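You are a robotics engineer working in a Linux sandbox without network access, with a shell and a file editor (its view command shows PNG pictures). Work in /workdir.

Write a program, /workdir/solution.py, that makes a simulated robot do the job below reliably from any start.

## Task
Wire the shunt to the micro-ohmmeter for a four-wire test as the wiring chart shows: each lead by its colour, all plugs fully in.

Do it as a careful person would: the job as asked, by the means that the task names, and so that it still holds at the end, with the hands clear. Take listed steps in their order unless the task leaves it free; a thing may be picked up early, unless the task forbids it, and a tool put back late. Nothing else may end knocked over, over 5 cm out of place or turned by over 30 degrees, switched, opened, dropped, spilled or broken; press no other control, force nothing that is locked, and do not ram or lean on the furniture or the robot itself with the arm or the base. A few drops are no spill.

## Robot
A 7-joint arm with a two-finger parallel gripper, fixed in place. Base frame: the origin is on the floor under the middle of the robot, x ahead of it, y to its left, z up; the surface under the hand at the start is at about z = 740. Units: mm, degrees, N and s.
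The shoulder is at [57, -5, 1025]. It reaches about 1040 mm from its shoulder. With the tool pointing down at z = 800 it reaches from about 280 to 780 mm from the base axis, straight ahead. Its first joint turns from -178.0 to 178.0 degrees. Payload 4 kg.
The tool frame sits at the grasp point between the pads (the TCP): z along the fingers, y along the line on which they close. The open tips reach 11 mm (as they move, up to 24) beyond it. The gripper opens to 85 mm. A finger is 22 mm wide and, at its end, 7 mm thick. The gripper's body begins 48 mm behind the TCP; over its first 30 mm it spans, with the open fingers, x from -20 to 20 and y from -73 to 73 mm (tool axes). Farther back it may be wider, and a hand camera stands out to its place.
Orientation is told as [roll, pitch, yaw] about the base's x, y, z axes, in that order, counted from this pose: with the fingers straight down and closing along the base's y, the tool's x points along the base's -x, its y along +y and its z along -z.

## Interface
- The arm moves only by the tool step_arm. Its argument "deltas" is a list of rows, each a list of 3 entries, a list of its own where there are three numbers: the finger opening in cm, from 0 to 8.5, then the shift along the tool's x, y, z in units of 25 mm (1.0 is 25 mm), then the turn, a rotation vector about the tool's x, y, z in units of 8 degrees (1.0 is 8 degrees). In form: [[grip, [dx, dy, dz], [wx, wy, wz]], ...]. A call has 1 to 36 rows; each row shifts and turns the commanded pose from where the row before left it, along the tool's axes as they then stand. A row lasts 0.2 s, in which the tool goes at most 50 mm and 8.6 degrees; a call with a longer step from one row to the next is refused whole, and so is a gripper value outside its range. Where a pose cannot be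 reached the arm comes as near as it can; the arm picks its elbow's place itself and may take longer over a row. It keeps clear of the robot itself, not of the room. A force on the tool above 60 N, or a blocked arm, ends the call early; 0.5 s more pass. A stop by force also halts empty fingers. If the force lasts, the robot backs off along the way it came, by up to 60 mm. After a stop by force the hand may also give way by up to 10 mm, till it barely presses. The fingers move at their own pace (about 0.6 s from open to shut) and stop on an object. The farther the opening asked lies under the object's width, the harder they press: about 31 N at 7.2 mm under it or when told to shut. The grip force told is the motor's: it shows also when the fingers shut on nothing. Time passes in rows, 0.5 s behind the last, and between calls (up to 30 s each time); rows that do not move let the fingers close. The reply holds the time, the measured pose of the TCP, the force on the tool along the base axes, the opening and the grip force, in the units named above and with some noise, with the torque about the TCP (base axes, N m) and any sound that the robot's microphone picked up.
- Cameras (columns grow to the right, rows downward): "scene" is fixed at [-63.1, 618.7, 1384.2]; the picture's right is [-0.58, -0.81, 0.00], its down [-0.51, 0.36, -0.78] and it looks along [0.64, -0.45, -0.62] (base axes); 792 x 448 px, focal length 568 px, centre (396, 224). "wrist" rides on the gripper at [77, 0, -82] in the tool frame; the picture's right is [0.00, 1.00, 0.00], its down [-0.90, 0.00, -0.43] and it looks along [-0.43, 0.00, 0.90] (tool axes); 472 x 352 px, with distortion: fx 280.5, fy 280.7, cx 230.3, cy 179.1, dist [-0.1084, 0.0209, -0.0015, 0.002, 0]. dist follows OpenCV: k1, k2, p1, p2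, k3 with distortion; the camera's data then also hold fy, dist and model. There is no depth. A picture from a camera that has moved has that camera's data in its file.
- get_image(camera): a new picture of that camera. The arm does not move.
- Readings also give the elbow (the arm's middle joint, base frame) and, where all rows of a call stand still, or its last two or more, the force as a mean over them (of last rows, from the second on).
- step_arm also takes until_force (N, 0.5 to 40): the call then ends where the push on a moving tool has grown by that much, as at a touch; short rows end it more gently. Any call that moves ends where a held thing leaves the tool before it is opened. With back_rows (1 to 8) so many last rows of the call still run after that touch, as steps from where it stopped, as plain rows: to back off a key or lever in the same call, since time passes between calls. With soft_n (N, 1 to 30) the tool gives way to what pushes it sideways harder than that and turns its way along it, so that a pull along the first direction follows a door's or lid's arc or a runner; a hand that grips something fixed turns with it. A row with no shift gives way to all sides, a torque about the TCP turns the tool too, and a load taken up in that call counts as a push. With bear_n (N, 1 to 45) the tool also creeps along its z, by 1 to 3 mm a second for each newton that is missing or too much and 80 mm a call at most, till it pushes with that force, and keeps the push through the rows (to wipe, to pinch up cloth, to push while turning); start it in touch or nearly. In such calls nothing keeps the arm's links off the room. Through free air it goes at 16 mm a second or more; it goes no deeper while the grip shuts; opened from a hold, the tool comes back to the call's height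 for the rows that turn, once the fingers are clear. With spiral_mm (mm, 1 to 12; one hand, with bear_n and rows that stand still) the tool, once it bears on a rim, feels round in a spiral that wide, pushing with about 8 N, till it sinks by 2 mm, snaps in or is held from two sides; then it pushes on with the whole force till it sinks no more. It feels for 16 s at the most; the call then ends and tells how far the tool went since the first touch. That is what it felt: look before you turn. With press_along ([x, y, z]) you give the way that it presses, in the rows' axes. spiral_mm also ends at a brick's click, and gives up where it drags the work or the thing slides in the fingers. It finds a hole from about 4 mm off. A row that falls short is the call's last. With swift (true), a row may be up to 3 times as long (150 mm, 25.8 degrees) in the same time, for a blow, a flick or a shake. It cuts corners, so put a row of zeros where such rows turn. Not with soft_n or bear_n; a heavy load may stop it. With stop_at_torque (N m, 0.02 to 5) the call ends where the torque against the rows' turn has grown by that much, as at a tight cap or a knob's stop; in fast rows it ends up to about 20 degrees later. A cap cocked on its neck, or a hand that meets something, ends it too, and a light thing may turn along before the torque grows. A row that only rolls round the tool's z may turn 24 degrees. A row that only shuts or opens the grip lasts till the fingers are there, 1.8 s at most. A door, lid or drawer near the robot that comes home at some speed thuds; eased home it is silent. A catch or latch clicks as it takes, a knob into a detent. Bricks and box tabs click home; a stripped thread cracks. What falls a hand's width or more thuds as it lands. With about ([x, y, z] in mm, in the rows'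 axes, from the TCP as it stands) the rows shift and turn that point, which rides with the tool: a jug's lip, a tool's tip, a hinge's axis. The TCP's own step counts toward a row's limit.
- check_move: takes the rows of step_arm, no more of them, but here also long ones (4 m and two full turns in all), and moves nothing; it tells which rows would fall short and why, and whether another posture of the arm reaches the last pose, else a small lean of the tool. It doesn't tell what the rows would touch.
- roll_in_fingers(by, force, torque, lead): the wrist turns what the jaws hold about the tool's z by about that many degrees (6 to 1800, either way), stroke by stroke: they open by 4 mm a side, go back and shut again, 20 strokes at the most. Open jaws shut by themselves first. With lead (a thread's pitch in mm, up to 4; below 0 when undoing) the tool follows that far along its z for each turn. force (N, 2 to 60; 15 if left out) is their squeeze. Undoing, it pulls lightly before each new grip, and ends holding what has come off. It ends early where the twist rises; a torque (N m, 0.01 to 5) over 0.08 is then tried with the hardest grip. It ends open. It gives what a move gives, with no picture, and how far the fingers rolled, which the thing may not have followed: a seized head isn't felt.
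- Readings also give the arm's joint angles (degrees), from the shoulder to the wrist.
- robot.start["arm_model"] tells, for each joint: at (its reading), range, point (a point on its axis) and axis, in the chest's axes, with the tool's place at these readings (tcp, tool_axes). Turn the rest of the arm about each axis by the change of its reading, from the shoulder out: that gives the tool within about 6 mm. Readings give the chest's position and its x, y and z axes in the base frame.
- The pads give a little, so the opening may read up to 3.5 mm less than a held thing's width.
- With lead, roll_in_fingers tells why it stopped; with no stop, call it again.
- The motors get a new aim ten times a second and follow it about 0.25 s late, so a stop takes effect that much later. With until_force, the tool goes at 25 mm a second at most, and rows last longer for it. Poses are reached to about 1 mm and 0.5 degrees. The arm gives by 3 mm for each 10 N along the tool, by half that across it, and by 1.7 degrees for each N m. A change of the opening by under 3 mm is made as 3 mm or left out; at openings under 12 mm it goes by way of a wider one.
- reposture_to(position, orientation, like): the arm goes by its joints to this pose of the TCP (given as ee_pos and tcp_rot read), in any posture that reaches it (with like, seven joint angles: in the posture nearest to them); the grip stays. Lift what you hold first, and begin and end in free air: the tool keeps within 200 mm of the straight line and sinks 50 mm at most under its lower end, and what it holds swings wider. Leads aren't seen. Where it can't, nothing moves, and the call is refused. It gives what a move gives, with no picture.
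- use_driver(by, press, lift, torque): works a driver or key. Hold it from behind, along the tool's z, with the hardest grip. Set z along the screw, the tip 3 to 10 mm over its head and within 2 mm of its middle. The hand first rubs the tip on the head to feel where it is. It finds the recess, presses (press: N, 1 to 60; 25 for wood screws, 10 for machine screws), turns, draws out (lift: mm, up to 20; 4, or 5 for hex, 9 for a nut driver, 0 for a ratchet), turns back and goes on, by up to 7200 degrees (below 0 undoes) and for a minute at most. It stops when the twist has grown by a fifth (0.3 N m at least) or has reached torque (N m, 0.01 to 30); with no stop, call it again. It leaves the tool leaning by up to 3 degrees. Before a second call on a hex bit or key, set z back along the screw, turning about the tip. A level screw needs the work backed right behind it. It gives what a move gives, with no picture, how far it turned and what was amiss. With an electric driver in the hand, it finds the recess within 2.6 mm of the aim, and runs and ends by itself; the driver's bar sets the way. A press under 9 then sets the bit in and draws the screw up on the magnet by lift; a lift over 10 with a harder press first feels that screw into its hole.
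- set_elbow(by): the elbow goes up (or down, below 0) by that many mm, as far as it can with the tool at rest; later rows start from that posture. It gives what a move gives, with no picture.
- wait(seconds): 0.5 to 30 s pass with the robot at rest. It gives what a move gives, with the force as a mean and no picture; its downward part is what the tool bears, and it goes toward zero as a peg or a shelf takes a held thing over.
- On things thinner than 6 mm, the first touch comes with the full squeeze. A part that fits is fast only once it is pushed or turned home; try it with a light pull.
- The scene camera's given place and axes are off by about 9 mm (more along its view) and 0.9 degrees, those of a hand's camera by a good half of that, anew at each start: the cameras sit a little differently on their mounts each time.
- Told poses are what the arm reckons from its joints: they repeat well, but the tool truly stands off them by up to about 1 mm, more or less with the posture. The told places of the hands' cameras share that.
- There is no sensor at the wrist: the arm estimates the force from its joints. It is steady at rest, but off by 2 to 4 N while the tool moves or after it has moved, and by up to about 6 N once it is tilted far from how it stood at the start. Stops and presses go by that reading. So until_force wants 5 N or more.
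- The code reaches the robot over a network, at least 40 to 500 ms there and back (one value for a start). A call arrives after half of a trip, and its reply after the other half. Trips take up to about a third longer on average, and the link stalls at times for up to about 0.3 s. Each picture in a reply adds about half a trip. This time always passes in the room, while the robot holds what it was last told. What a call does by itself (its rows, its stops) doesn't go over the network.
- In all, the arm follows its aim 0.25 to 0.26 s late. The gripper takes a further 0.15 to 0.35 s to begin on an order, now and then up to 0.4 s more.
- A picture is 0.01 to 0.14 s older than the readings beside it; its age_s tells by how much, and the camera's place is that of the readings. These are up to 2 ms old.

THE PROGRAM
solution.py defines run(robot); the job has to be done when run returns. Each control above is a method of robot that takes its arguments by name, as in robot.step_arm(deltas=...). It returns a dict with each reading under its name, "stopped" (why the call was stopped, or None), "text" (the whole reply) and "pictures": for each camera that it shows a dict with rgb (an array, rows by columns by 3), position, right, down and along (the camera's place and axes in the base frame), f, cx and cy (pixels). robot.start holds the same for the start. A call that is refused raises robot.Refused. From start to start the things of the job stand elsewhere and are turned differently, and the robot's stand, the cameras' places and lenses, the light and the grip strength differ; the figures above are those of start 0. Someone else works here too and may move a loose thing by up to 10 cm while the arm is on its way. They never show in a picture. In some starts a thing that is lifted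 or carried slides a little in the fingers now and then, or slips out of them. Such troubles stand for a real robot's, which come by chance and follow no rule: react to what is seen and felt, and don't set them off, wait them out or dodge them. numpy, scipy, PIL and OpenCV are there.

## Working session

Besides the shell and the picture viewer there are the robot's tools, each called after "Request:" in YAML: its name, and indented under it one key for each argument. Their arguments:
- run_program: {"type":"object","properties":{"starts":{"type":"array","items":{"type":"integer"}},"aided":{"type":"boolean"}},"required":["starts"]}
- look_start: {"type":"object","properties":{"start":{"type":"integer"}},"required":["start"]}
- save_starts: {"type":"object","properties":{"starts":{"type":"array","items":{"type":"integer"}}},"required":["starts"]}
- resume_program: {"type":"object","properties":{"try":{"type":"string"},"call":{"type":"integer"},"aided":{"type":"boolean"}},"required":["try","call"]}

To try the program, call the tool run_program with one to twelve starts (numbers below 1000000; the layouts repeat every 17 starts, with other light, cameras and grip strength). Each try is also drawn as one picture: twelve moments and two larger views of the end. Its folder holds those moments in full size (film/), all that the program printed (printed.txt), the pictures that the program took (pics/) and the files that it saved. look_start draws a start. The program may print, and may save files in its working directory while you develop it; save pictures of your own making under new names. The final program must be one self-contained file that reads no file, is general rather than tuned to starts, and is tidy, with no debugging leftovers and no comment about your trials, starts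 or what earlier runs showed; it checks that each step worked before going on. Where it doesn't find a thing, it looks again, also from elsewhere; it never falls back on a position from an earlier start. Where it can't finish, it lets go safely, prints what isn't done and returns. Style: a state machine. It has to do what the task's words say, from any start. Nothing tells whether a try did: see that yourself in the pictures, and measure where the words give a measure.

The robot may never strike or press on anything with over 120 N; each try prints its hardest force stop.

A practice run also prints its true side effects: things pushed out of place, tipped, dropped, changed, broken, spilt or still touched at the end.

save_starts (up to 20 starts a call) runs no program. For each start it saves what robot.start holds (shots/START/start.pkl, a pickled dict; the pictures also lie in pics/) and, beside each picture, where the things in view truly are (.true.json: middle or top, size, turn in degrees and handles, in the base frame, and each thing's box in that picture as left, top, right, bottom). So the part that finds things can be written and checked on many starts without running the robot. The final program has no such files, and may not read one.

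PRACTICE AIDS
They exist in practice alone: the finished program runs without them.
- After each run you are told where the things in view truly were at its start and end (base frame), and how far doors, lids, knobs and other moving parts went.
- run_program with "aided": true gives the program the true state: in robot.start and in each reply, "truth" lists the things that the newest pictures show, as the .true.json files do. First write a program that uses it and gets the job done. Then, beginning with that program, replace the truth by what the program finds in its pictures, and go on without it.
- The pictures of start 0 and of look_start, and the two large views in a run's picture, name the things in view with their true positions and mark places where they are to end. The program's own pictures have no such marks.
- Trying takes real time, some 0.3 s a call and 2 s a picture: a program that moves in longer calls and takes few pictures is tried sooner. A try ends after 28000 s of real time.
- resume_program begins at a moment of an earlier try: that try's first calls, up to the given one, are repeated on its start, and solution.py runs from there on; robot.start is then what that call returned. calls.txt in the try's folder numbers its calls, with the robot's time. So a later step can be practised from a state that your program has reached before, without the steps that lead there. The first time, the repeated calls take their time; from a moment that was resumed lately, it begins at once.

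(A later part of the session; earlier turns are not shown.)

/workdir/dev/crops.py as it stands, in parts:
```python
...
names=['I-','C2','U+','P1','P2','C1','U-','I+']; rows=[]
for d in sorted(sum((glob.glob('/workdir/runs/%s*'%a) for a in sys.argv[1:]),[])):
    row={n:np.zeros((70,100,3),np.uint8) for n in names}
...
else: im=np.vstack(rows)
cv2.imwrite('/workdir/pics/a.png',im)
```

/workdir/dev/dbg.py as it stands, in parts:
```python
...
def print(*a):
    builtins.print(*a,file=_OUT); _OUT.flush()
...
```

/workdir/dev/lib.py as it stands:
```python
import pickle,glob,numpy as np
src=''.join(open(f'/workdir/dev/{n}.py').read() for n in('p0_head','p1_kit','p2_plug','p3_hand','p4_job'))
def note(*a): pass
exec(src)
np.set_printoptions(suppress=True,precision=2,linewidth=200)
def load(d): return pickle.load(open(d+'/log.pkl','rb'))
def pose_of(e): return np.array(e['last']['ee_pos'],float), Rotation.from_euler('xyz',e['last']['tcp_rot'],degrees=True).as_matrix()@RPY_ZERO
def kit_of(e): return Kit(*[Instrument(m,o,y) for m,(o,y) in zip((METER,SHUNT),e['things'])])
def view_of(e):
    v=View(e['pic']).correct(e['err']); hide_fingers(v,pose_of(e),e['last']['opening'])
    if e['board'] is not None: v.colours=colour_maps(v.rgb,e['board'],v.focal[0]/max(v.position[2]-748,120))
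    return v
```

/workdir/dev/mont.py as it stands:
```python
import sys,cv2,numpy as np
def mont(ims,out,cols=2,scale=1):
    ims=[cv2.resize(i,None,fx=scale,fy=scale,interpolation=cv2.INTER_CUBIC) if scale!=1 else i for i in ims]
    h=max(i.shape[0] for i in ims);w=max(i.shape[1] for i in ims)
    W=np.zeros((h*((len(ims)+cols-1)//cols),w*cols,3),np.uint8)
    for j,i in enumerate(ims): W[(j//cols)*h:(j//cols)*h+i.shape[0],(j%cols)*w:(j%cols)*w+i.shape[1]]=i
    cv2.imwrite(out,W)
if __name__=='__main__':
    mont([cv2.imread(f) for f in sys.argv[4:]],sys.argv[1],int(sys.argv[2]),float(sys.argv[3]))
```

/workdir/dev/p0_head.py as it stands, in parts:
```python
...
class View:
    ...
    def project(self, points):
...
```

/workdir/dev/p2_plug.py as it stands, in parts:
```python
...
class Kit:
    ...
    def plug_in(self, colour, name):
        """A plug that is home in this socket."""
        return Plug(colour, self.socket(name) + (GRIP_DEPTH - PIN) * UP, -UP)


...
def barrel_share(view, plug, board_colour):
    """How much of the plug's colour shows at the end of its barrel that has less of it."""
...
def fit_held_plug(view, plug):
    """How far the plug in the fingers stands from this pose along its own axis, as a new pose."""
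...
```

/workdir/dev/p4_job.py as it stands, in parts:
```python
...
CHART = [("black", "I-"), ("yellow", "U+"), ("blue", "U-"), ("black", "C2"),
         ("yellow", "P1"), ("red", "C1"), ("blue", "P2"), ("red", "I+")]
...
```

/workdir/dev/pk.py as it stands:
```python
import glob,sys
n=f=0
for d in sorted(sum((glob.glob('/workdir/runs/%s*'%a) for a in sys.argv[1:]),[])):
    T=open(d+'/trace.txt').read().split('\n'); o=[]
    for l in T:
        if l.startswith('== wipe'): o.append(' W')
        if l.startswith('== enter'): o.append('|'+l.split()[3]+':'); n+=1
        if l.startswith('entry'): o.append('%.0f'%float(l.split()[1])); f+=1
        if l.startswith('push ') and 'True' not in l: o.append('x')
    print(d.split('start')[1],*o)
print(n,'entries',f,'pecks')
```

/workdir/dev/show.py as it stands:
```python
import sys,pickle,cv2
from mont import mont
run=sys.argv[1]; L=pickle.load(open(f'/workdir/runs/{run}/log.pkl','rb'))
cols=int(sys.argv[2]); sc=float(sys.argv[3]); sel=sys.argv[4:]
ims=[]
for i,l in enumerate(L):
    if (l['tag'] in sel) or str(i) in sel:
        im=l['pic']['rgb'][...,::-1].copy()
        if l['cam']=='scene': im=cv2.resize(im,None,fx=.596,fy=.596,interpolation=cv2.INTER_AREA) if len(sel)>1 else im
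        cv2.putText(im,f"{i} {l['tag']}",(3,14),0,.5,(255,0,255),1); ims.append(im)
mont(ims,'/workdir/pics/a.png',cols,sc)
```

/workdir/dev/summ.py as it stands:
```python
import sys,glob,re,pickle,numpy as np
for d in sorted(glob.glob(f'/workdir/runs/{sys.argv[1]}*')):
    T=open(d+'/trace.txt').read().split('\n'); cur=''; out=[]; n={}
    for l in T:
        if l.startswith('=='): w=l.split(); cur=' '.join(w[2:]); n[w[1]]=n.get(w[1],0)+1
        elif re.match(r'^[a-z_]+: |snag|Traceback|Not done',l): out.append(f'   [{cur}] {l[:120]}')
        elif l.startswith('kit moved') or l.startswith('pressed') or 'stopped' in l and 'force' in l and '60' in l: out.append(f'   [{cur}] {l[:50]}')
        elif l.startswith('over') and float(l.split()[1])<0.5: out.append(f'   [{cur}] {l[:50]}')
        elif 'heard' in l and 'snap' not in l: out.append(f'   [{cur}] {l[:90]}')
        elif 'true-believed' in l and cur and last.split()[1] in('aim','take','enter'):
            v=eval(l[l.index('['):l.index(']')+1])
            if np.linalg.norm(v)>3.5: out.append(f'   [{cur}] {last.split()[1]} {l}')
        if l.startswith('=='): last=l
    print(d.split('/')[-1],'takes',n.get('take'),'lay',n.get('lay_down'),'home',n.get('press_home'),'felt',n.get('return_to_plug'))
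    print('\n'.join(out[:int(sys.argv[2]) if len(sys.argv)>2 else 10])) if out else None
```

Request:
run_program:
  starts: [39,50,42,35,36,38,43,44]
  aided: true

```text
start 39: the program ran to its end; ended at 708 s after 428 calls; force stops 0; side effects: none; picture: runs/019_start39/film.png
truly, at the start (base frame, mm): red test lead middle [534.0, 149.0, 750.0]; red banana plug middle [406.0, 253.0, 754.0], turned 44.0 degrees; red banana plug middle [435.0, 281.0, 754.0], turned -137.0 degrees; black test lead middle [293.0, 515.0, 750.0]; black banana plug middle [392.0, 383.0, 754.0], turned -136.0 degrees; black banana plug middle [421.0, 411.0, 754.0], turned 44.0 degrees; yellow test lead middle [236.0, 460.0, 750.0]; yellow banana plug middle [335.0, 328.0, 754.0], turned -141.0 degrees; yellow banana plug middle [364.0, 355.0, 754.0], turned -137.0 degrees; blue test lead middle [592.0, 204.0, 750.0]; blue banana plug middle [464.0, 309.0, 754.0], turned -136.0 degrees; blue banana plug middle [493.0, 337.0, 754.0], turned -137.0 degrees; shunt kit board middle [461.0, 377.0, 744.0], turned -46.0 degrees; mounted shunt middle [624.0, 333.0, 770.0], turned -46.0 degrees; micro-ohmmeter middle [431.0, 536.0, 775.0], turned -46.0 degrees; wiring chart middle [661.0, 556.0, 873.0], turned -45.0 degrees
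truly, at the end (base frame, mm): red test lead middle [447.0, 422.0, 813.0]; red banana plug middle [548.0, 385.0, 791.0], turned 4.0 degrees; red banana plug middle [367.0, 569.0, 815.0], turned 24.0 degrees; black test lead middle [515.0, 417.0, 818.0]; black banana plug middle [398.0, 536.0, 815.0], turned -88.0 degrees; black banana plug middle [672.0, 255.0, 791.0], turned -80.0 degrees; yellow test lead middle [455.0, 425.0, 812.0]; yellow banana plug middle [430.0, 503.0, 814.0], turned -86.0 degrees; yellow banana plug middle [586.0, 345.0, 791.0], turned -98.0 degrees; blue test lead middle [418.0, 359.0, 785.0]; blue banana plug middle [462.0, 470.0, 815.0], turned 12.0 degrees; blue banana plug middle [508.0, 409.0, 763.0], turned -61.0 degrees; shunt kit board middle [461.0, 377.0, 744.0], turned -46.0 degrees; micro-ohmmeter middle [431.0, 536.0, 775.0], turned -46.0 degrees; mounted shunt middle [625.0, 334.0, 770.0], turned -46.0 degrees; wiring chart middle [661.0, 556.0, 873.0], turned -45.0 degrees
7 {'C2': 2, 'P2': 9}

start 50: the program ran to its end; ended at 696 s after 405 calls; force stops 0; side effects: none; picture: runs/019_start50/film.png
truly, at the start (base frame, mm): red test lead middle [606.0, 18.0, 750.0]; red banana plug middle [473.0, 117.0, 754.0], turned 47.0 degrees; red banana plug middle [501.0, 146.0, 754.0], turned -134.0 degrees; black test lead middle [349.0, 374.0, 750.0]; black banana plug middle [454.0, 246.0, 754.0], turned -134.0 degrees; black banana plug middle [482.0, 275.0, 754.0], turned 47.0 degrees; yellow test lead middle [294.0, 316.0, 750.0]; yellow banana plug middle [399.0, 188.0, 754.0], turned -139.0 degrees; yellow banana plug middle [426.0, 217.0, 754.0], turned -134.0 degrees; blue test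 lead middle [661.0, 76.0, 750.0]; blue banana plug middle [529.0, 175.0, 754.0], turned -134.0 degrees; blue banana plug middle [556.0, 204.0, 754.0], turned -134.0 degrees; micro-ohmmeter middle [485.0, 400.0, 775.0], turned -44.0 degrees; shunt kit board middle [522.0, 243.0, 744.0], turned -44.0 degrees
truly, at the end (base frame, mm): red test lead middle [506.0, 289.0, 812.0]; red banana plug middle [609.0, 254.0, 791.0], turned 3.0 degrees; red banana plug middle [420.0, 431.0, 815.0], turned 29.0 degrees; black test lead middle [576.0, 286.0, 818.0]; black banana plug middle [453.0, 399.0, 815.0], turned -85.0 degrees; black banana plug middle [739.0, 130.0, 791.0], turned -92.0 degrees; yellow test lead middle [515.0, 292.0, 812.0]; yellow banana plug middle [486.0, 367.0, 814.0], turned -85.0 degrees; yellow banana plug middle [649.0, 216.0, 791.0], turned -93.0 degrees; blue test lead middle [493.0, 216.0, 785.0]; blue banana plug middle [520.0, 336.0, 815.0], turned 20.0 degrees; blue banana plug middle [563.0, 271.0, 765.0], turned -47.0 degrees; shunt kit board middle [523.0, 243.0, 744.0], turned -44.0 degrees; micro-ohmmeter middle [486.0, 400.0, 775.0], turned -44.0 degrees; mounted shunt middle [688.0, 207.0, 770.0], turned -44.0 degrees; wiring chart middle [732.0, 414.0, 873.0], turned -45.0 degrees
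7 {'C2': 1, 'P2': 9}

start 42: the program ran to its end; ended at 799 s after 498 calls; force stops 0; side effects: none; picture: runs/019_start42/film.png
truly, at the start (base frame, mm): red test lead middle [588.0, 153.0, 750.0]; red banana plug middle [460.0, 258.0, 754.0], turned 44.0 degrees; red banana plug middle [489.0, 286.0, 754.0], turned -136.0 degrees; black test lead middle [347.0, 519.0, 750.0]; black banana plug middle [446.0, 387.0, 754.0], turned -136.0 degrees; black banana plug middle [475.0, 415.0, 754.0], turned 44.0 degrees; yellow test lead middle [289.0, 464.0, 750.0]; yellow banana plug middle [389.0, 332.0, 754.0], turned -141.0 degrees; yellow banana plug middle [418.0, 360.0, 754.0], turned -137.0 degrees; blue test lead middle [646.0, 209.0, 750.0]; blue banana plug middle [518.0, 313.0, 754.0], turned -136.0 degrees; blue banana plug middle [547.0, 341.0, 754.0], turned -137.0 degrees
truly, at the end (base frame, mm): red test lead middle [493.0, 429.0, 807.0]; red banana plug middle [602.0, 389.0, 791.0], turned 0.0 degrees; red banana plug middle [420.0, 574.0, 815.0], turned 24.0 degrees; black test lead middle [376.0, 568.0, 775.0]; black banana plug middle [452.0, 541.0, 815.0], turned -90.0 degrees; black banana plug middle [475.0, 415.0, 755.0], turned 43.0 degrees; yellow test lead middle [510.0, 432.0, 806.0]; yellow banana plug middle [484.0, 508.0, 815.0], turned -78.0 degrees; yellow banana plug middle [640.0, 350.0, 791.0], turned -134.0 degrees; blue test lead middle [575.0, 321.0, 791.0]; blue banana plug middle [516.0, 474.0, 815.0], turned 11.0 degrees; blue banana plug middle [688.0, 299.0, 791.0], turned -14.0 degrees; shunt kit board middle [515.0, 382.0, 744.0], turned -46.0 degrees; micro-ohmmeter middle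 [484.0, 540.0, 775.0], turned -46.0 degrees; mounted shunt middle [678.0, 338.0, 770.0], turned -46.0 degrees; wiring chart middle [732.0, 556.0, 873.0], turned -45.0 degrees
7 {'C2': 8, 'P2': 6}

start 35: the program ran to its end; ended at 782 s after 455 calls; force stops 0; side effects: none; picture: runs/019_start35/film.png
truly, at the start (base frame, mm): red test lead middle [463.0, 74.0, 750.0]; red banana plug middle [334.0, 177.0, 754.0], turned 45.0 degrees; red banana plug middle [363.0, 206.0, 754.0], turned -136.0 degrees; black test lead middle [219.0, 438.0, 750.0]; black banana plug middle [319.0, 307.0, 754.0], turned -136.0 degrees; black banana plug middle [348.0, 335.0, 754.0], turned 45.0 degrees; yellow test lead middle [162.0, 382.0, 750.0]; yellow banana plug middle [262.0, 251.0, 754.0], turned -141.0 degrees; yellow banana plug middle [291.0, 279.0, 754.0], turned -136.0 degrees; blue test lead middle [521.0, 130.0, 750.0]; blue banana plug middle [391.0, 233.0, 754.0], turned -136.0 degrees; blue banana plug middle [420.0, 261.0, 754.0], turned -136.0 degrees; mounted shunt middle [552.0, 260.0, 770.0], turned -46.0 degrees; shunt kit board middle [387.0, 302.0, 744.0], turned -46.0 degrees
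truly, at the end (base frame, mm): red test lead middle [378.0, 338.0, 804.0]; red banana plug middle [475.0, 310.0, 791.0], turned -7.0 degrees; red banana plug middle [291.0, 493.0, 815.0], turned 16.0 degrees; black test lead middle [235.0, 482.0, 776.0]; black banana plug middle [323.0, 460.0, 815.0], turned -92.0 degrees; black banana plug middle [307.0, 315.0, 755.0], turned 41.0 degrees; yellow test lead middle [377.0, 341.0, 805.0]; yellow banana plug middle [356.0, 427.0, 815.0], turned -82.0 degrees; yellow banana plug middle [513.0, 271.0, 791.0], turned -133.0 degrees; blue test lead middle [359.0, 266.0, 777.0]; blue banana plug middle [388.0, 395.0, 815.0], turned 26.0 degrees; blue banana plug middle [421.0, 308.0, 757.0], turned -75.0 degrees; shunt kit board middle [388.0, 302.0, 744.0], turned -46.0 degrees; micro-ohmmeter middle [356.0, 460.0, 775.0], turned -46.0 degrees; mounted shunt middle [552.0, 260.0, 770.0], turned -46.0 degrees; wiring chart middle [591.0, 485.0, 873.0], turned -45.0 degrees
6 {'C2': 8, 'P2': 9}

start 36: the program ran to its end; ended at 700 s after 443 calls; force stops 0; side effects: none; picture: runs/019_start36/film.png
truly, at the start (base frame, mm): red test lead middle [485.0, 123.0, 750.0]; red banana plug middle [354.0, 224.0, 754.0], turned 45.0 degrees; red banana plug middle [383.0, 253.0, 754.0], turned -135.0 degrees; black test lead middle [236.0, 484.0, 750.0]; black banana plug middle [338.0, 354.0, 754.0], turned -135.0 degrees; black banana plug middle [366.0, 382.0, 754.0], turned 46.0 degrees; yellow test lead middle [180.0, 428.0, 750.0]; yellow banana plug middle [281.0, 297.0, 754.0], turned -140.0 degrees; yellow banana plug middle [310.0, 326.0, 754.0], turned -136.0 degrees; blue test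 lead middle [541.0, 179.0, 750.0]; blue banana plug middle [411.0, 281.0, 754.0], turned -135.0 degrees; blue banana plug middle [439.0, 309.0, 754.0], turned -136.0 degrees; mounted shunt middle [571.0, 309.0, 770.0], turned -45.0 degrees; shunt kit board middle [406.0, 349.0, 744.0], turned -45.0 degrees
truly, at the end (base frame, mm): red test lead middle [395.0, 394.0, 808.0]; red banana plug middle [493.0, 359.0, 791.0], turned 7.0 degrees; red banana plug middle [308.0, 540.0, 815.0], turned 23.0 degrees; black test lead middle [465.0, 390.0, 817.0]; black banana plug middle [340.0, 507.0, 815.0], turned -81.0 degrees; black banana plug middle [620.0, 232.0, 791.0], turned -88.0 degrees; yellow test lead middle [395.0, 398.0, 801.0]; yellow banana plug middle [373.0, 475.0, 815.0], turned -87.0 degrees; yellow banana plug middle [532.0, 320.0, 791.0], turned -99.0 degrees; blue test lead middle [384.0, 322.0, 775.0]; blue banana plug middle [406.0, 442.0, 815.0], turned 15.0 degrees; blue banana plug middle [442.0, 383.0, 758.0], turned -29.0 degrees; shunt kit board middle [406.0, 350.0, 744.0], turned -45.0 degrees; micro-ohmmeter middle [373.0, 507.0, 775.0], turned -45.0 degrees; mounted shunt middle [571.0, 309.0, 770.0], turned -45.0 degrees; wiring chart middle [626.0, 520.0, 873.0], turned -45.0 degrees
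7 {'P2': 9}

start 38: the program ran to its end; ended at 1022 s after 587 calls; force stops 0; side effects: none; picture: runs/019_start38/film.png
truly, at the start (base frame, mm): red test lead middle [605.0, 166.0, 750.0]; red banana plug middle [475.0, 268.0, 754.0], turned 45.0 degrees; red banana plug middle [503.0, 296.0, 754.0], turned -135.0 degrees; black test lead middle [356.0, 527.0, 750.0]; black banana plug middle [458.0, 397.0, 754.0], turned -135.0 degrees; black banana plug middle [487.0, 426.0, 754.0], turned 45.0 degrees; yellow test lead middle [300.0, 471.0, 750.0]; yellow banana plug middle [402.0, 341.0, 754.0], turned -135.0 degrees; yellow banana plug middle [430.0, 369.0, 754.0], turned -135.0 degrees; blue test lead middle [662.0, 223.0, 750.0]; blue banana plug middle [531.0, 324.0, 754.0], turned -135.0 degrees; blue banana plug middle [560.0, 353.0, 754.0], turned -135.0 degrees
truly, at the end (base frame, mm): red test lead middle [498.0, 423.0, 846.0]; red banana plug middle [614.0, 402.0, 791.0], turned -8.0 degrees; red banana plug middle [429.0, 583.0, 815.0], turned 16.0 degrees; black test lead middle [582.0, 434.0, 819.0]; black banana plug middle [461.0, 550.0, 815.0], turned -80.0 degrees; black banana plug middle [741.0, 275.0, 791.0], turned -64.0 degrees; yellow test lead middle [548.0, 404.0, 810.0]; yellow banana plug middle [494.0, 518.0, 814.0], turned -139.0 degrees; yellow banana plug middle [653.0, 363.0, 791.0], turned -165.0 degrees; blue test lead middle [494.0, 367.0, 803.0]; blue banana plug middle [526.0, 485.0, 815.0], turned 19.0 degrees; blue banana plug middle [567.0, 378.0, 757.0], turned -100.0 degrees; shunt kit board middle [527.0, 393.0, 744.0], turned -45.0 degrees; micro-ohmmeter middle [494.0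, 550.0, 775.0], turned -45.0 degrees; mounted shunt middle [692.0, 352.0, 770.0], turned -45.0 degrees; wiring chart middle [732.0, 556.0, 873.0], turned -45.0 degrees
7 {'U+': 1, 'P1': 1, 'P2': 9}

start 43: the program ran to its end; ended at 957 s after 587 calls; force stops 0; side effects: none; picture: runs/019_start43/film.png
truly, at the start (base frame, mm): red test lead middle [584.0, 95.0, 750.0]; red banana plug middle [455.0, 198.0, 754.0], turned 45.0 degrees; red banana plug middle [484.0, 226.0, 754.0], turned -136.0 degrees; black test lead middle [339.0, 458.0, 750.0]; black banana plug middle [440.0, 327.0, 754.0], turned -136.0 degrees; black banana plug middle [468.0, 356.0, 754.0], turned 45.0 degrees; yellow test lead middle [282.0, 402.0, 750.0]; yellow banana plug middle [383.0, 271.0, 754.0], turned -141.0 degrees; yellow banana plug middle [411.0, 299.0, 754.0], turned -136.0 degrees; blue test lead middle [642.0, 151.0, 750.0]; blue banana plug middle [512.0, 254.0, 754.0], turned -136.0 degrees; blue banana plug middle [541.0, 282.0, 754.0], turned -136.0 degrees; shunt kit board middle [508.0, 322.0, 744.0], turned -45.0 degrees
truly, at the end (base frame, mm): red test lead middle [534.0, 377.0, 813.0]; red banana plug middle [411.0, 513.0, 815.0], turned -65.0 degrees; red banana plug middle [595.0, 331.0, 799.0], turned 94.0 degrees; black test lead middle [562.0, 363.0, 809.0]; black banana plug middle [444.0, 481.0, 815.0], turned -88.0 degrees; black banana plug middle [721.0, 203.0, 791.0], turned -93.0 degrees; yellow test lead middle [509.0, 372.0, 810.0]; yellow banana plug middle [476.0, 448.0, 814.0], turned -90.0 degrees; yellow banana plug middle [634.0, 292.0, 791.0], turned -100.0 degrees; blue test lead middle [593.0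, 313.0, 805.0]; blue banana plug middle [508.0, 415.0, 815.0], turned 22.0 degrees; blue banana plug middle [683.0, 242.0, 791.0], turned 60.0 degrees; shunt kit board middle [508.0, 323.0, 744.0], turned -45.0 degrees; micro-ohmmeter middle [476.0, 481.0, 775.0], turned -45.0 degrees; mounted shunt middle [672.0, 281.0, 770.0], turned -45.0 degrees; wiring chart middle [732.0, 485.0, 873.0], turned -45.0 degrees
8 {'C1': 1, 'P2': 4}

start 44: the program ran to its end; ended at 727 s after 447 calls; force stops 0; side effects: none; picture: runs/019_start44/film.png
truly, at the start (base frame, mm): red test lead middle [529.0, 90.0, 750.0]; red banana plug middle [400.0, 193.0, 754.0], turned 45.0 degrees; red banana plug middle [429.0, 221.0, 754.0], turned -136.0 degrees; black test lead middle [285.0, 454.0, 750.0]; black banana plug middle [385.0, 322.0, 754.0], turned -136.0 degrees; black banana plug middle [414.0, 350.0, 754.0], turned 45.0 degrees; yellow test lead middle [228.0, 398.0, 750.0]; yellow banana plug middle [328.0, 267.0, 754.0], turned -141.0 degrees; yellow banana plug middle [357.0, 294.0, 754.0], turned -136.0 degrees; blue test lead middle [587.0, 146.0, 750.0]; blue banana plug middle [457.0, 249.0, 754.0], turned -136.0 degrees; blue banana plug middle [486.0, 277.0, 754.0], turned -136.0 degrees; shunt kit board middle [453.0, 317.0, 744.0], turned -46.0 degrees; mounted shunt middle [618.0, 275.0, 770.0], turned -46.0 degrees; micro-ohmmeter middle [422.0, 475.0, 775.0], turned -46.0 degrees; wiring chart middle [661.0, 485.0, 873.0], turned -45.0 degrees
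truly, at the end (base frame, mm): red test lead middle [444.0, 363.0, 810.0]; red banana plug middle [541.0, 325.0, 791.0], turned -3.0 degrees; red banana plug middle [357.0, 508.0, 815.0], turned 44.0 degrees; black test lead middle [316.0, 504.0, 776.0]; black banana plug middle [390.0, 476.0, 814.0], turned -91.0 degrees; black banana plug middle [418.0, 354.0, 754.0], turned -140.0 degrees; yellow test lead middle [449.0, 365.0, 811.0]; yellow banana plug middle [422.0, 443.0, 815.0], turned -87.0 degrees; yellow banana plug middle [579.0, 286.0, 791.0], turned -120.0 degrees; blue test lead middle [436.0, 285.0, 783.0]; blue banana plug middle [454.0, 410.0, 815.0], turned 14.0 degrees; blue banana plug middle [489.0, 344.0, 763.0], turned -43.0 degrees; shunt kit board middle [454.0, 317.0, 744.0], turned -46.0 degrees; micro-ohmmeter middle [422.0, 475.0, 775.0], turned -46.0 degrees; mounted shunt middle [618.0, 275.0, 770.0], turned -46.0 degrees; wiring chart middle [661.0, 485.0, 873.0], turned -45.0 degrees
6 {'C2': 8, 'P2': 9}
```

```bash
cd /workdir/dev; python3 summ.py 019 60 | sed 's/ @[0-9]*//' | cut -c1-110 | uniq -c | awk '{$1=($1>1?$1"x":""); print}' | head -70; python3 pk.py 019
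```

```text
 019_start35 takes 11 lay 1 home None felt None
4x [black C2] take: the plug is no longer where it lay
4x [blue P2] plan_shift: no way to take the blue plug
 [black C2] plan_shift: no way to take the black plug
 [black C2] take pic 93 true-believed [-8.97, -0.3, 0.8] tilt 90
2x [blue P2] plan_shift: no way to take the blue plug
 [blue P2] Not done: black lead to C2, blue lead to P2
 019_start36 takes 9 lay 1 home None felt None
4x [blue P2] plan_shift: no way to take the blue plug
 [blue P2] take pic 88 true-believed [-1.5, -7.2, 2.29] tilt 75
 [blue P2] take: the fingers didn't close on the plug alone
 [blue P2] plan_shift: no way to take the blue plug
 [blue P2] Not done: blue lead to P2
 019_start38 takes 11 lay 4 home None felt None
 [yellow U+] push: the pin isn't in U+
 [yellow P1] push: the pin isn't in P1
6x [blue P2] plan_shift: no way to take the blue plug
 [blue P2] Not done: blue lead to P2
 019_start39 takes 10 lay 1 home None felt None
2x [black C2] take: the plug is no longer where it lay
6x [blue P2] plan_shift: no way to take the blue plug
 [blue P2] Not done: blue lead to P2
 019_start42 takes 12 lay 1 home None felt None
4x [black C2] take: the plug is no longer where it lay
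4x [blue P2] plan_shift: no way to take the blue plug
3x [black C2] measure_plug: no black plug is where one seemed to be
 [blue P2] Not done: black lead to C2
 019_start43 takes 13 lay 4 home 2 felt None
 [red C1] push: the pin isn't in C1
 [red C1] pressed 34.53 8.0 True
 [blue P2] press_home: no plug stands in P2
2x [blue P2] measure_plug: no blue plug is where one seemed to be
 [blue P2] push: the pin isn't in P2
 019_start44 takes 11 lay None home None felt None
4x [black C2] take: the plug is no longer where it lay
4x [blue P2] plan_shift: no way to take the blue plug
 [red I+] take pic 82 true-believed [5.24, -1.14, 5.08] tilt 90
 [red I+] aim pic 83 true-believed [5.19, -0.58, 5.37] tilt 3
 [black C2] take pic 90 true-believed [-9.6, 3.3, 8.02] tilt 90
 [black C2] take: the fingers didn't close on the plug alone
 [black C2] measure_plug: no black plug is where one seemed to be
2x [blue P2] plan_shift: no way to take the blue plug
 [blue P2] Not done: black lead to C2, blue lead to P2
 019_start50 takes 9 lay 1 home None felt None
 [black C2] take: the plug is no longer where it lay
6x [blue P2] plan_shift: no way to take the blue plug
 [blue P2] Not done: blue lead to P2
35 |I-: -6 |U+: -1 -11 |U-: -1 -1 -5 |P1: -11 |C1: -8 |I+: -4
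36 |I-: -6 |U+: -1 -6 |U-: -7 |C2: -6 |P1: -12 |C1: -2 -2 -3 -1 -2 -2 -2 -2 -7 |I+: -7
38 |I-: -13 |U+: -0 -0 -1 -1 -0 -1 -1 -2 -2 -7 x |U+: -1 -1 -7 |U-: -1 -8 |C2: -1 -0 -1 -11 |P1: -2 -1 -2 -1 -1 -1 -1 -2 -3 -8 x |P1: -0 -1 -7 |C1: -6 |I+: -9
39 |I-: -11 |U+: -5 |U-: -11 |C2: -12 |P1: -11 |C1: -2 -1 -7 |I+: -5
42 |I-: -0 -11 |U+: -2 -1 -5 |U-: -11 |P1: -7  W |C1: -6 |I+: -5 |P2: -3 -10
43 |I-: -11 |U+: -6 |U-: -6 |C2: -6 |P1: -12  W |C1: -2 -2 -2 -2 -3 x |C1: -7 x |P2: -11 x |P2: -9 x |I+: -11 |P2: -1 -1 -3
44 |I-: -12 |U+: -11 |U-: -6 |P1: -6  W |C1: -5 |I+: 0 -0 -0 -8
50 |I-: -12 |U+: -11 |U-: -6 |C2: -12 |P1: -9 |C1: -7 |I+: -11
60 entries 113 pecks
```

```bash
cd /workdir/dev; cat > last.py <<'E'
from lib import *
from mont import mont
import sys
tag=sys.argv[1]; ims=[]
for d in sorted(sum((glob.glob('/workdir/runs/%s*'%a) for a in sys.argv[2:]),[])):
    L=[e for e in load(d) if e['tag'].startswith(tag)]
    if L:
        im=L[0]['pic']['rgb'][::-1,::-1,::-1].copy(); cv2.putText(im,d.split('start')[1]+' '+L[0]['tag'],(3,14),0,.5,(255,0,255),1); ims.append(im[40:])
mont(ims,'/workdir/pics/a.png',4 if len(ims)>6 else 3,.9)
E
python3 last.py 'check_kit blue P2' 019
```

```text
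(no output)
```

View /workdir/pics/a.png

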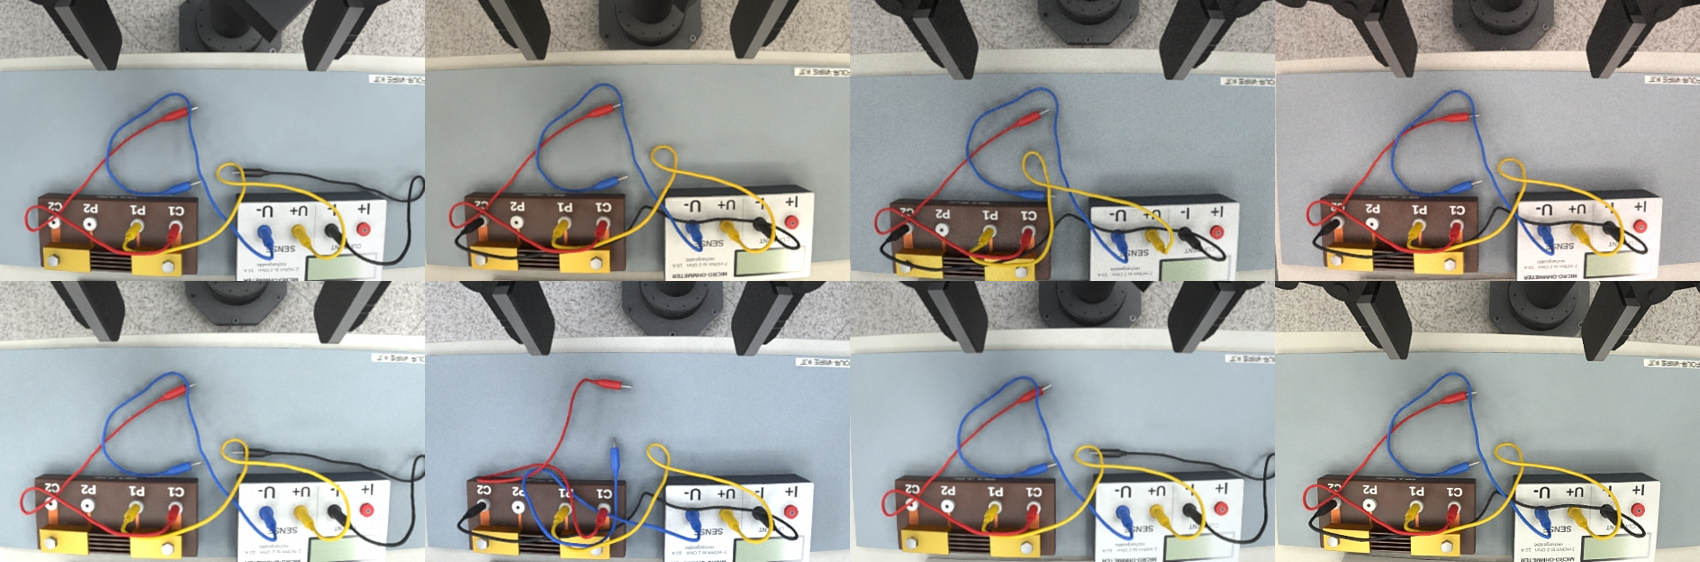

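```bash
cd /workdir/dev; awk '/== aim red C1/{f=1} f' /workdir/runs/019_start43/trace.txt | grep -v "^== \(choose\|check_kit\|find_plug\|measure\|plan\|carry\)\|^lying\|^free\|^room\|check:\|^still\|^touch\|^near" | head -78 | cut -c1-130; grep ^inspect /workdir/runs/019_start43/trace.txt
```

```text
== aim red C1 @253
   pic 61 true-believed [0.22, -0.74, 0.09] tilt 5
over 0.79 -0.57 None 
== wipe red C1 @255
== enter red C1 @259
   pic 62 true-believed [-0.46, -0.44, -0.74] tilt 5
entry -1.68 0 0 [1.3, -1.1, 0.4] False 
entry -2.18 2 0 [-0.1, -1.0, 0.5] False 
entry -2.42 -2 0 [1.0, -1.2, 0.4] False 
entry -2.45 1 1.5 [-0.4, -1.5, 0.9] False 
entry -3.07 1 -1.5 [0.4, -1.3, 1.0] False 
== push red C1 @274
push -21.6 [0.1, -1.7, 2.8] False 
   pic 63 true-believed [-4.99, -0.22, -5.25] tilt 58
sideways 5.11 
push: the pin isn't in C1
== recover red C1 @288
== lay_down red C1 @288
   pic 64 true-believed [-3.99, 0.18, -6.04] tilt 144
== take red C1 @306
   pic 69 true-believed [-1.55, -0.24, 0.38] tilt 90
held 12.8 [19.53, -0.0, 45.54] 0.76 
== aim red C1 @314
   pic 70 true-believed [-0.69, -0.43, 0.49] tilt 1
over 0.78 0.14 [0.8, 0.47, 0.0] 
== enter red C1 @316
   pic 71 true-believed [-0.44, -0.57, 1.0] tilt 1
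entry -6.9 0 0 [0.1, -1.8, 1.6] False 
== push red C1 @319
push -22.37 [0.4, -0.4, 3.0] False 
   pic 72 true-believed [-5.62, -0.19, -5.7] tilt 1
sideways 0.69 
== press_home red C1 @338
shoulder 35.03 8.0 
    step_arm ['heard: snap']
pressed 34.53 8.0 True 
== release red C1 @355
== take blue P2 @368
   pic 78 true-believed [-1.25, -0.04, 0.98] tilt 67
held 12.8 [18.81, 0.0, 45.53] 0.76 
== aim blue P2 @375
   pic 79 true-believed [0.77, -0.0, -2.46] tilt 33
over 0.71 0.25 [0.3, -0.07, 0.0] 
== enter blue P2 @377
   pic 80 true-believed [0.97, 0.41, -1.69] tilt 33
entry -11.25 0 0 [-0.1, -0.3, 5.7] False 
== push blue P2 @380
push -21.28 [-0.4, 0.2, 5.6] False 
   pic 81 true-believed [-0.14, -0.52, -5.43] tilt 56
sideways 4.62 
== press_home blue P2 @395
press_home: no plug stands in P2
== recover blue P2 @397
measure_plug: no blue plug is where one seemed to be
== recover blue P2 @411
measure_plug: no blue plug is where one seemed to be
== recover blue P2 @423
shift [45, 8, 1] [160.0, -20.0, 6.5] [1.0, 0.0, 0.0] 
== take blue P2 @436
   pic 92 true-believed [-0.56, -0.28, 1.16] tilt 59
held 12.8 [17.17, 0.0, 47.02] 0.79 
== lay_down blue P2 @442
   pic 93 true-believed [-0.15, 0.23, 0.89] tilt 90
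== take blue P2 @461
   pic 98 true-believed [0.33, -0.17, 0.4] tilt 72
held 12.8 [18.27, 0.0, 45.75] 0.78 
== aim blue P2 @468
   pic 99 true-believed [1.82, -0.24, -1.88] tilt 26
over 0.68 -0.14 [0.29, -0.15, 0.0] 
== enter blue P2 @470
   pic 100 true-believed [2.1, -0.39, -1.45] tilt 25
entry -8.71 0 0 [-0.1, -0.2, 1.2] False 
== push blue P2 @473
push -21.25 [-1.0, 0.2, 3.1] False 
   pic 101 true-believed [0.64, -0.25, -6.11] tilt 56
sideways 6.15 
push: the pin isn't in P2
== recover blue P2 @486
inspect 270 [1.0, 0.3, 0.0] [['I+', 1.0], ['I-', 1.0], ['U+', 0.34], ['U-', 1.0]] 
inspect 270 [-1.0, 0.3, 0.0] [['U+', 1.0]] 
inspect 310 [0.0, 1.0, 0.0] [['C1', 0.98], ['P1', 1.0], ['P2', 1.0], ['C2', 1.0]] 
```

```bash
cd /workdir/dev; python3 - <<'E'
from lib import *
L=load('/workdir/runs/019_start43'); last=None
for i,e in enumerate(L):
    if i<72: continue
    for t in e['truth']:
        if t['name']=='red banana plug' and np.hypot(t['centre'][0]-595,t['centre'][1]-331)<8:
            k=(t['centre'][2],t['tilt'])
            if k!=last: print(i,e['tag'],t['centre'],t['tilt']); last=k
E
grep -h ^sideways /workdir/runs/01[3489]*/trace.txt | awk '{printf "%s ",$2}'; echo;  grep -h -A3 ^shoulder /workdir/runs/01[3489]*/trace.txt | grep "^shoulder\|^pressed" | cut -c1-30 | paste - - | head -30; python3 show.py 019_start43 3 1 71 72 73 74 79 $(python3 -c "
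import pickle;print(len(pickle.load(open('/workdir/runs/019_start43/log.pkl','rb')))-2)")
```

```text
72 push red C1 [595.0, 331.0, 794.0] 1
74 check_kit blue P2 [595.0, 331.0, 795.0] 1
80 enter blue P2 [595.0, 331.0, 795.0] 0
99 aim blue P2 [595.0, 331.0, 796.0] 1
101 push blue P2 [595.0, 331.0, 796.0] 0
116 aim blue P2 [595.0, 330.0, 798.0] 2
118 push blue P2 [595.0, 331.0, 798.0] 1
119 inspect blue P2 [595.0, 331.0, 799.0] 1
0.7 0.9 6.43 0.67 0.7 6.7 6.48 0.7 0.41 6.0 5.92 0.63 5.3 5.09 5.11 0.69 4.62 6.15 
shoulder 35.49 7.9 	pressed 34.29 7.9 False 
shoulder 34.92 7.9 	pressed 33.42 8.8 False 
shoulder 31.28 8.0 	pressed 31.48 8.0 True 
shoulder 31.06 9.0 	pressed 31.16 9.0 True 
shoulder 34.55 7.9 	pressed 31.45 7.9 True 
shoulder 35.85 8.5 	pressed 31.45 7.9 True 
shoulder 29.83 8.8 	pressed 29.83 8.8 True 
shoulder 31.13 7.9 	pressed 31.13 7.9 True 
shoulder 33.75 7.2 	pressed 33.95 7.2 True 
shoulder 31.03 7.9 	pressed 31.03 7.9 True 
shoulder 30.93 7.9 	pressed 31.03 7.9 True 
shoulder 34.87 8.9 	pressed 30.47 8.9 True 
shoulder 34.74 8.1 	pressed 36.34 8.1 False 
shoulder 36.54 8.1 	shoulder 36.14 8.5 
shoulder 35.34 8.9 	shoulder 35.34 8.9 
shoulder 35.11 9.0 	pressed 30.81 9.4 True 
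shoulder 35.03 8.0 	pressed 34.53 8.0 True 
```

View /workdir/pics/a.png

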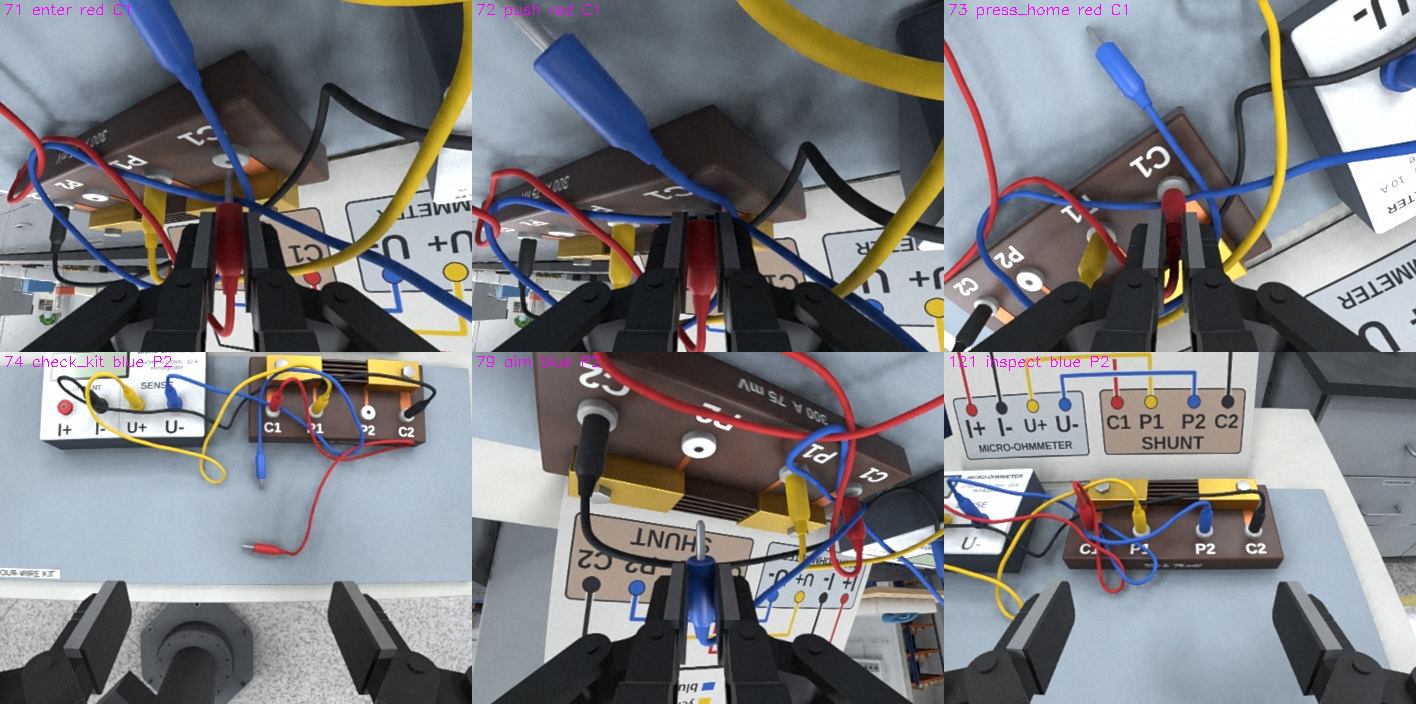

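```bash
cd /workdir/dev; cat > e9.py <<'E'
from lib import *
import sys
col=dict((s,c) for c,s in CHART)
for d in sorted(sum((glob.glob('/workdir/runs/%s*'%a) for a in sys.argv[1:]),[])):
    o={}
    for e in load(d):
        if e['tag'].startswith('inspect'):
            v=view_of(e); kit=kit_of(e)
            th=min(kit.things,key=lambda t:np.linalg.norm(v.project(t.origin)-v.centre))
            for n in th.model['sockets']:
                p=kit.plug_in(col[n],n)
                if barrel_share(v,p,e['board'])>0.6:
                    f=fit_held_plug(v,p); o.setdefault(n,[]).append('%.1f(%.1f)'%((f.middle-p.middle)[2],f.score))
    print(d[-7:],*['%s %s'%(k,'/'.join(v)) for k,v in o.items()])
E
python3 e9.py 018 019_start43 019_start38
```

```text
start20 I+ -10.7(0.8) I- -11.4(0.6) U+ -4.2(0.4) U- -9.7(0.4) C1 2.1(0.2)/-5.7(0.4) P1 3.7(0.1)/2.7(0.2) P2 1.0(0.6)/-0.5(0.8) C2 -2.9(0.7)
start22 I+ -9.3(0.6)/-11.0(0.6) U- -4.8(0.7)/-12.8(0.3) I- -11.3(0.7) U+ -5.8(0.4) C1 3.3(0.3)/-5.3(0.4) P1 6.1(0.1)/4.1(0.2) P2 2.8(0.6)/-0.0(0.9) C2 -1.8(0.5)
start24 I+ -7.4(0.4)/-10.8(0.8) U- -1.7(0.8)/-9.7(0.4) I- -11.3(0.5) U+ -5.2(0.4) C1 1.2(0.4) P1 4.5(0.2) P2 2.0(0.7) C2 5.8(0.6)
start25 I+ -7.2(0.4)/-10.2(0.7) U+ -4.4(0.6)/-6.3(0.3) U- 0.4(0.8)/-11.8(0.1) I- -9.9(0.2) C1 3.5(0.2)/1.9(0.4) P1 7.1(0.1)/3.6(0.2) P2 4.3(0.7)/3.1(0.7) C2 -2.7(0.7)
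start32 I+ -10.2(0.8) I- -8.9(0.5) U+ -5.6(0.4) U- -9.0(0.4) C1 3.3(0.0) P1 -3.5(0.4) P2 0.6(0.7) C2 -1.4(0.8)
start33 I+ -9.1(0.6) I- 4.9(0.9) U+ -5.5(0.4) U- -13.9(-0.1) P1 2.5(0.3)/-0.1(0.6) P2 -0.3(0.7)/1.6(0.4) C2 -1.0(0.7) C1 2.5(0.4)
start38 I+ -7.7(0.5) I- -8.6(0.3) U+ 1.6(0.9) U- -2.0(0.8) C1 4.1(0.1) P1 5.0(0.2) C2 -0.7(0.8)
start43 I+ -8.8(0.6)/-8.4(0.4) I- -0.1(0.7)/6.3(0.5) U- 0.2(-0.0)/-0.9(0.6) U+ -8.3(0.4) C1 7.3(0.1) P1 3.7(0.4) P2 -0.1(0.6) C2 -3.2(0.8)
```

```bash
cd /workdir/dev; cat > e10.py <<'E'
from lib import *
import sys
rows=[]
for d in sorted(sum((glob.glob('/workdir/runs/%s*'%a) for a in sys.argv[1:]),[])):
    L=load(d)
    for i,e in enumerate(L):
        if e['tag'].startswith(('aim','carry')) and L[i-1]['tag'].startswith('take'):
            col=e['tag'].split()[1]; r=[]
            for k in(i-2,i-1,i):
                p,R=pose_of(L[k]); q=L[i-1]['plug'][0] if k<i else p
                r.append(min([t for t in L[k]['truth'] if t['name']==col+' banana plug'],key=lambda t:np.linalg.norm(t['centre']-q))['tilt'])
            p,R=pose_of(L[i-1]); bel=np.degrees(np.arccos(-(R@L[i-1]['held'][1])[2]))
            p,R=pose_of(e); bel2=np.degrees(np.arccos(-(R@e['held'][1])[2]))
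            rows.append((d.split('start')[1],e['tag'].split()[2],*r,round(bel),round(bel2),L[i-1]['last']['grasp_force']))
print(len(rows)); print([r for r in rows if r[4]>=4]); import collections; print(collections.Counter(r[4] for r in rows)); print({r[0]:r[7] for r in rows})
E
python3 e10.py 014 018 019
```

```text
191
[('0', 'P1', 90, 90, 4, 90, 0, 30.3), ('5', 'P1', 90, 90, 4, 90, 0, 30.3), ('5', 'C1', 99, 99, 6, 96, 0, 29.7), ('5', 'I+', 83, 83, 4, 82, 0, 29.8), ('32', 'P1', 90, 90, 4, 90, 0, 28.0), ('33', 'U+', 90, 90, 9, 84, 0, 28.9), ('33', 'P1', 90, 90, 6, 90, 0, 28.7), ('33', 'P1', 90, 91, 4, 90, 0, 28.8), ('35', 'U-', 90, 90, 4, 90, 0, 37.4), ('38', 'U+', 102, 102, 4, 99, 0, 30.4), ('39', 'C1', 90, 90, 4, 90, 0, 39.9), ('43', 'C1', 90, 92, 5, 90, 0, 34.9), ('43', 'P2', 67, 67, 33, 68, 0, 34.6), ('43', 'P2', 72, 72, 26, 72, 0, 35.0)]
Counter({1: 124, 0: 26, 3: 16, 2: 11, 4: 8, 6: 2, 9: 1, 5: 1, 33: 1, 26: 1})
{'0': 31.5, '10': 25.7, '11': 32.9, '12': 32.2, '13': 34.5, '14': 30.6, '15': 39.8, '5': 29.8, '6': 29.7, '9': 38.1, '20': 40.8, '22': 34.3, '24': 37.4, '25': 26.7, '32': 27.5, '33': 28.3, '35': 37.8, '36': 39.3, '38': 30.8, '39': 40.0, '42': 43.7, '43': 34.8, '44': 31.7, '50': 41.8}
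```

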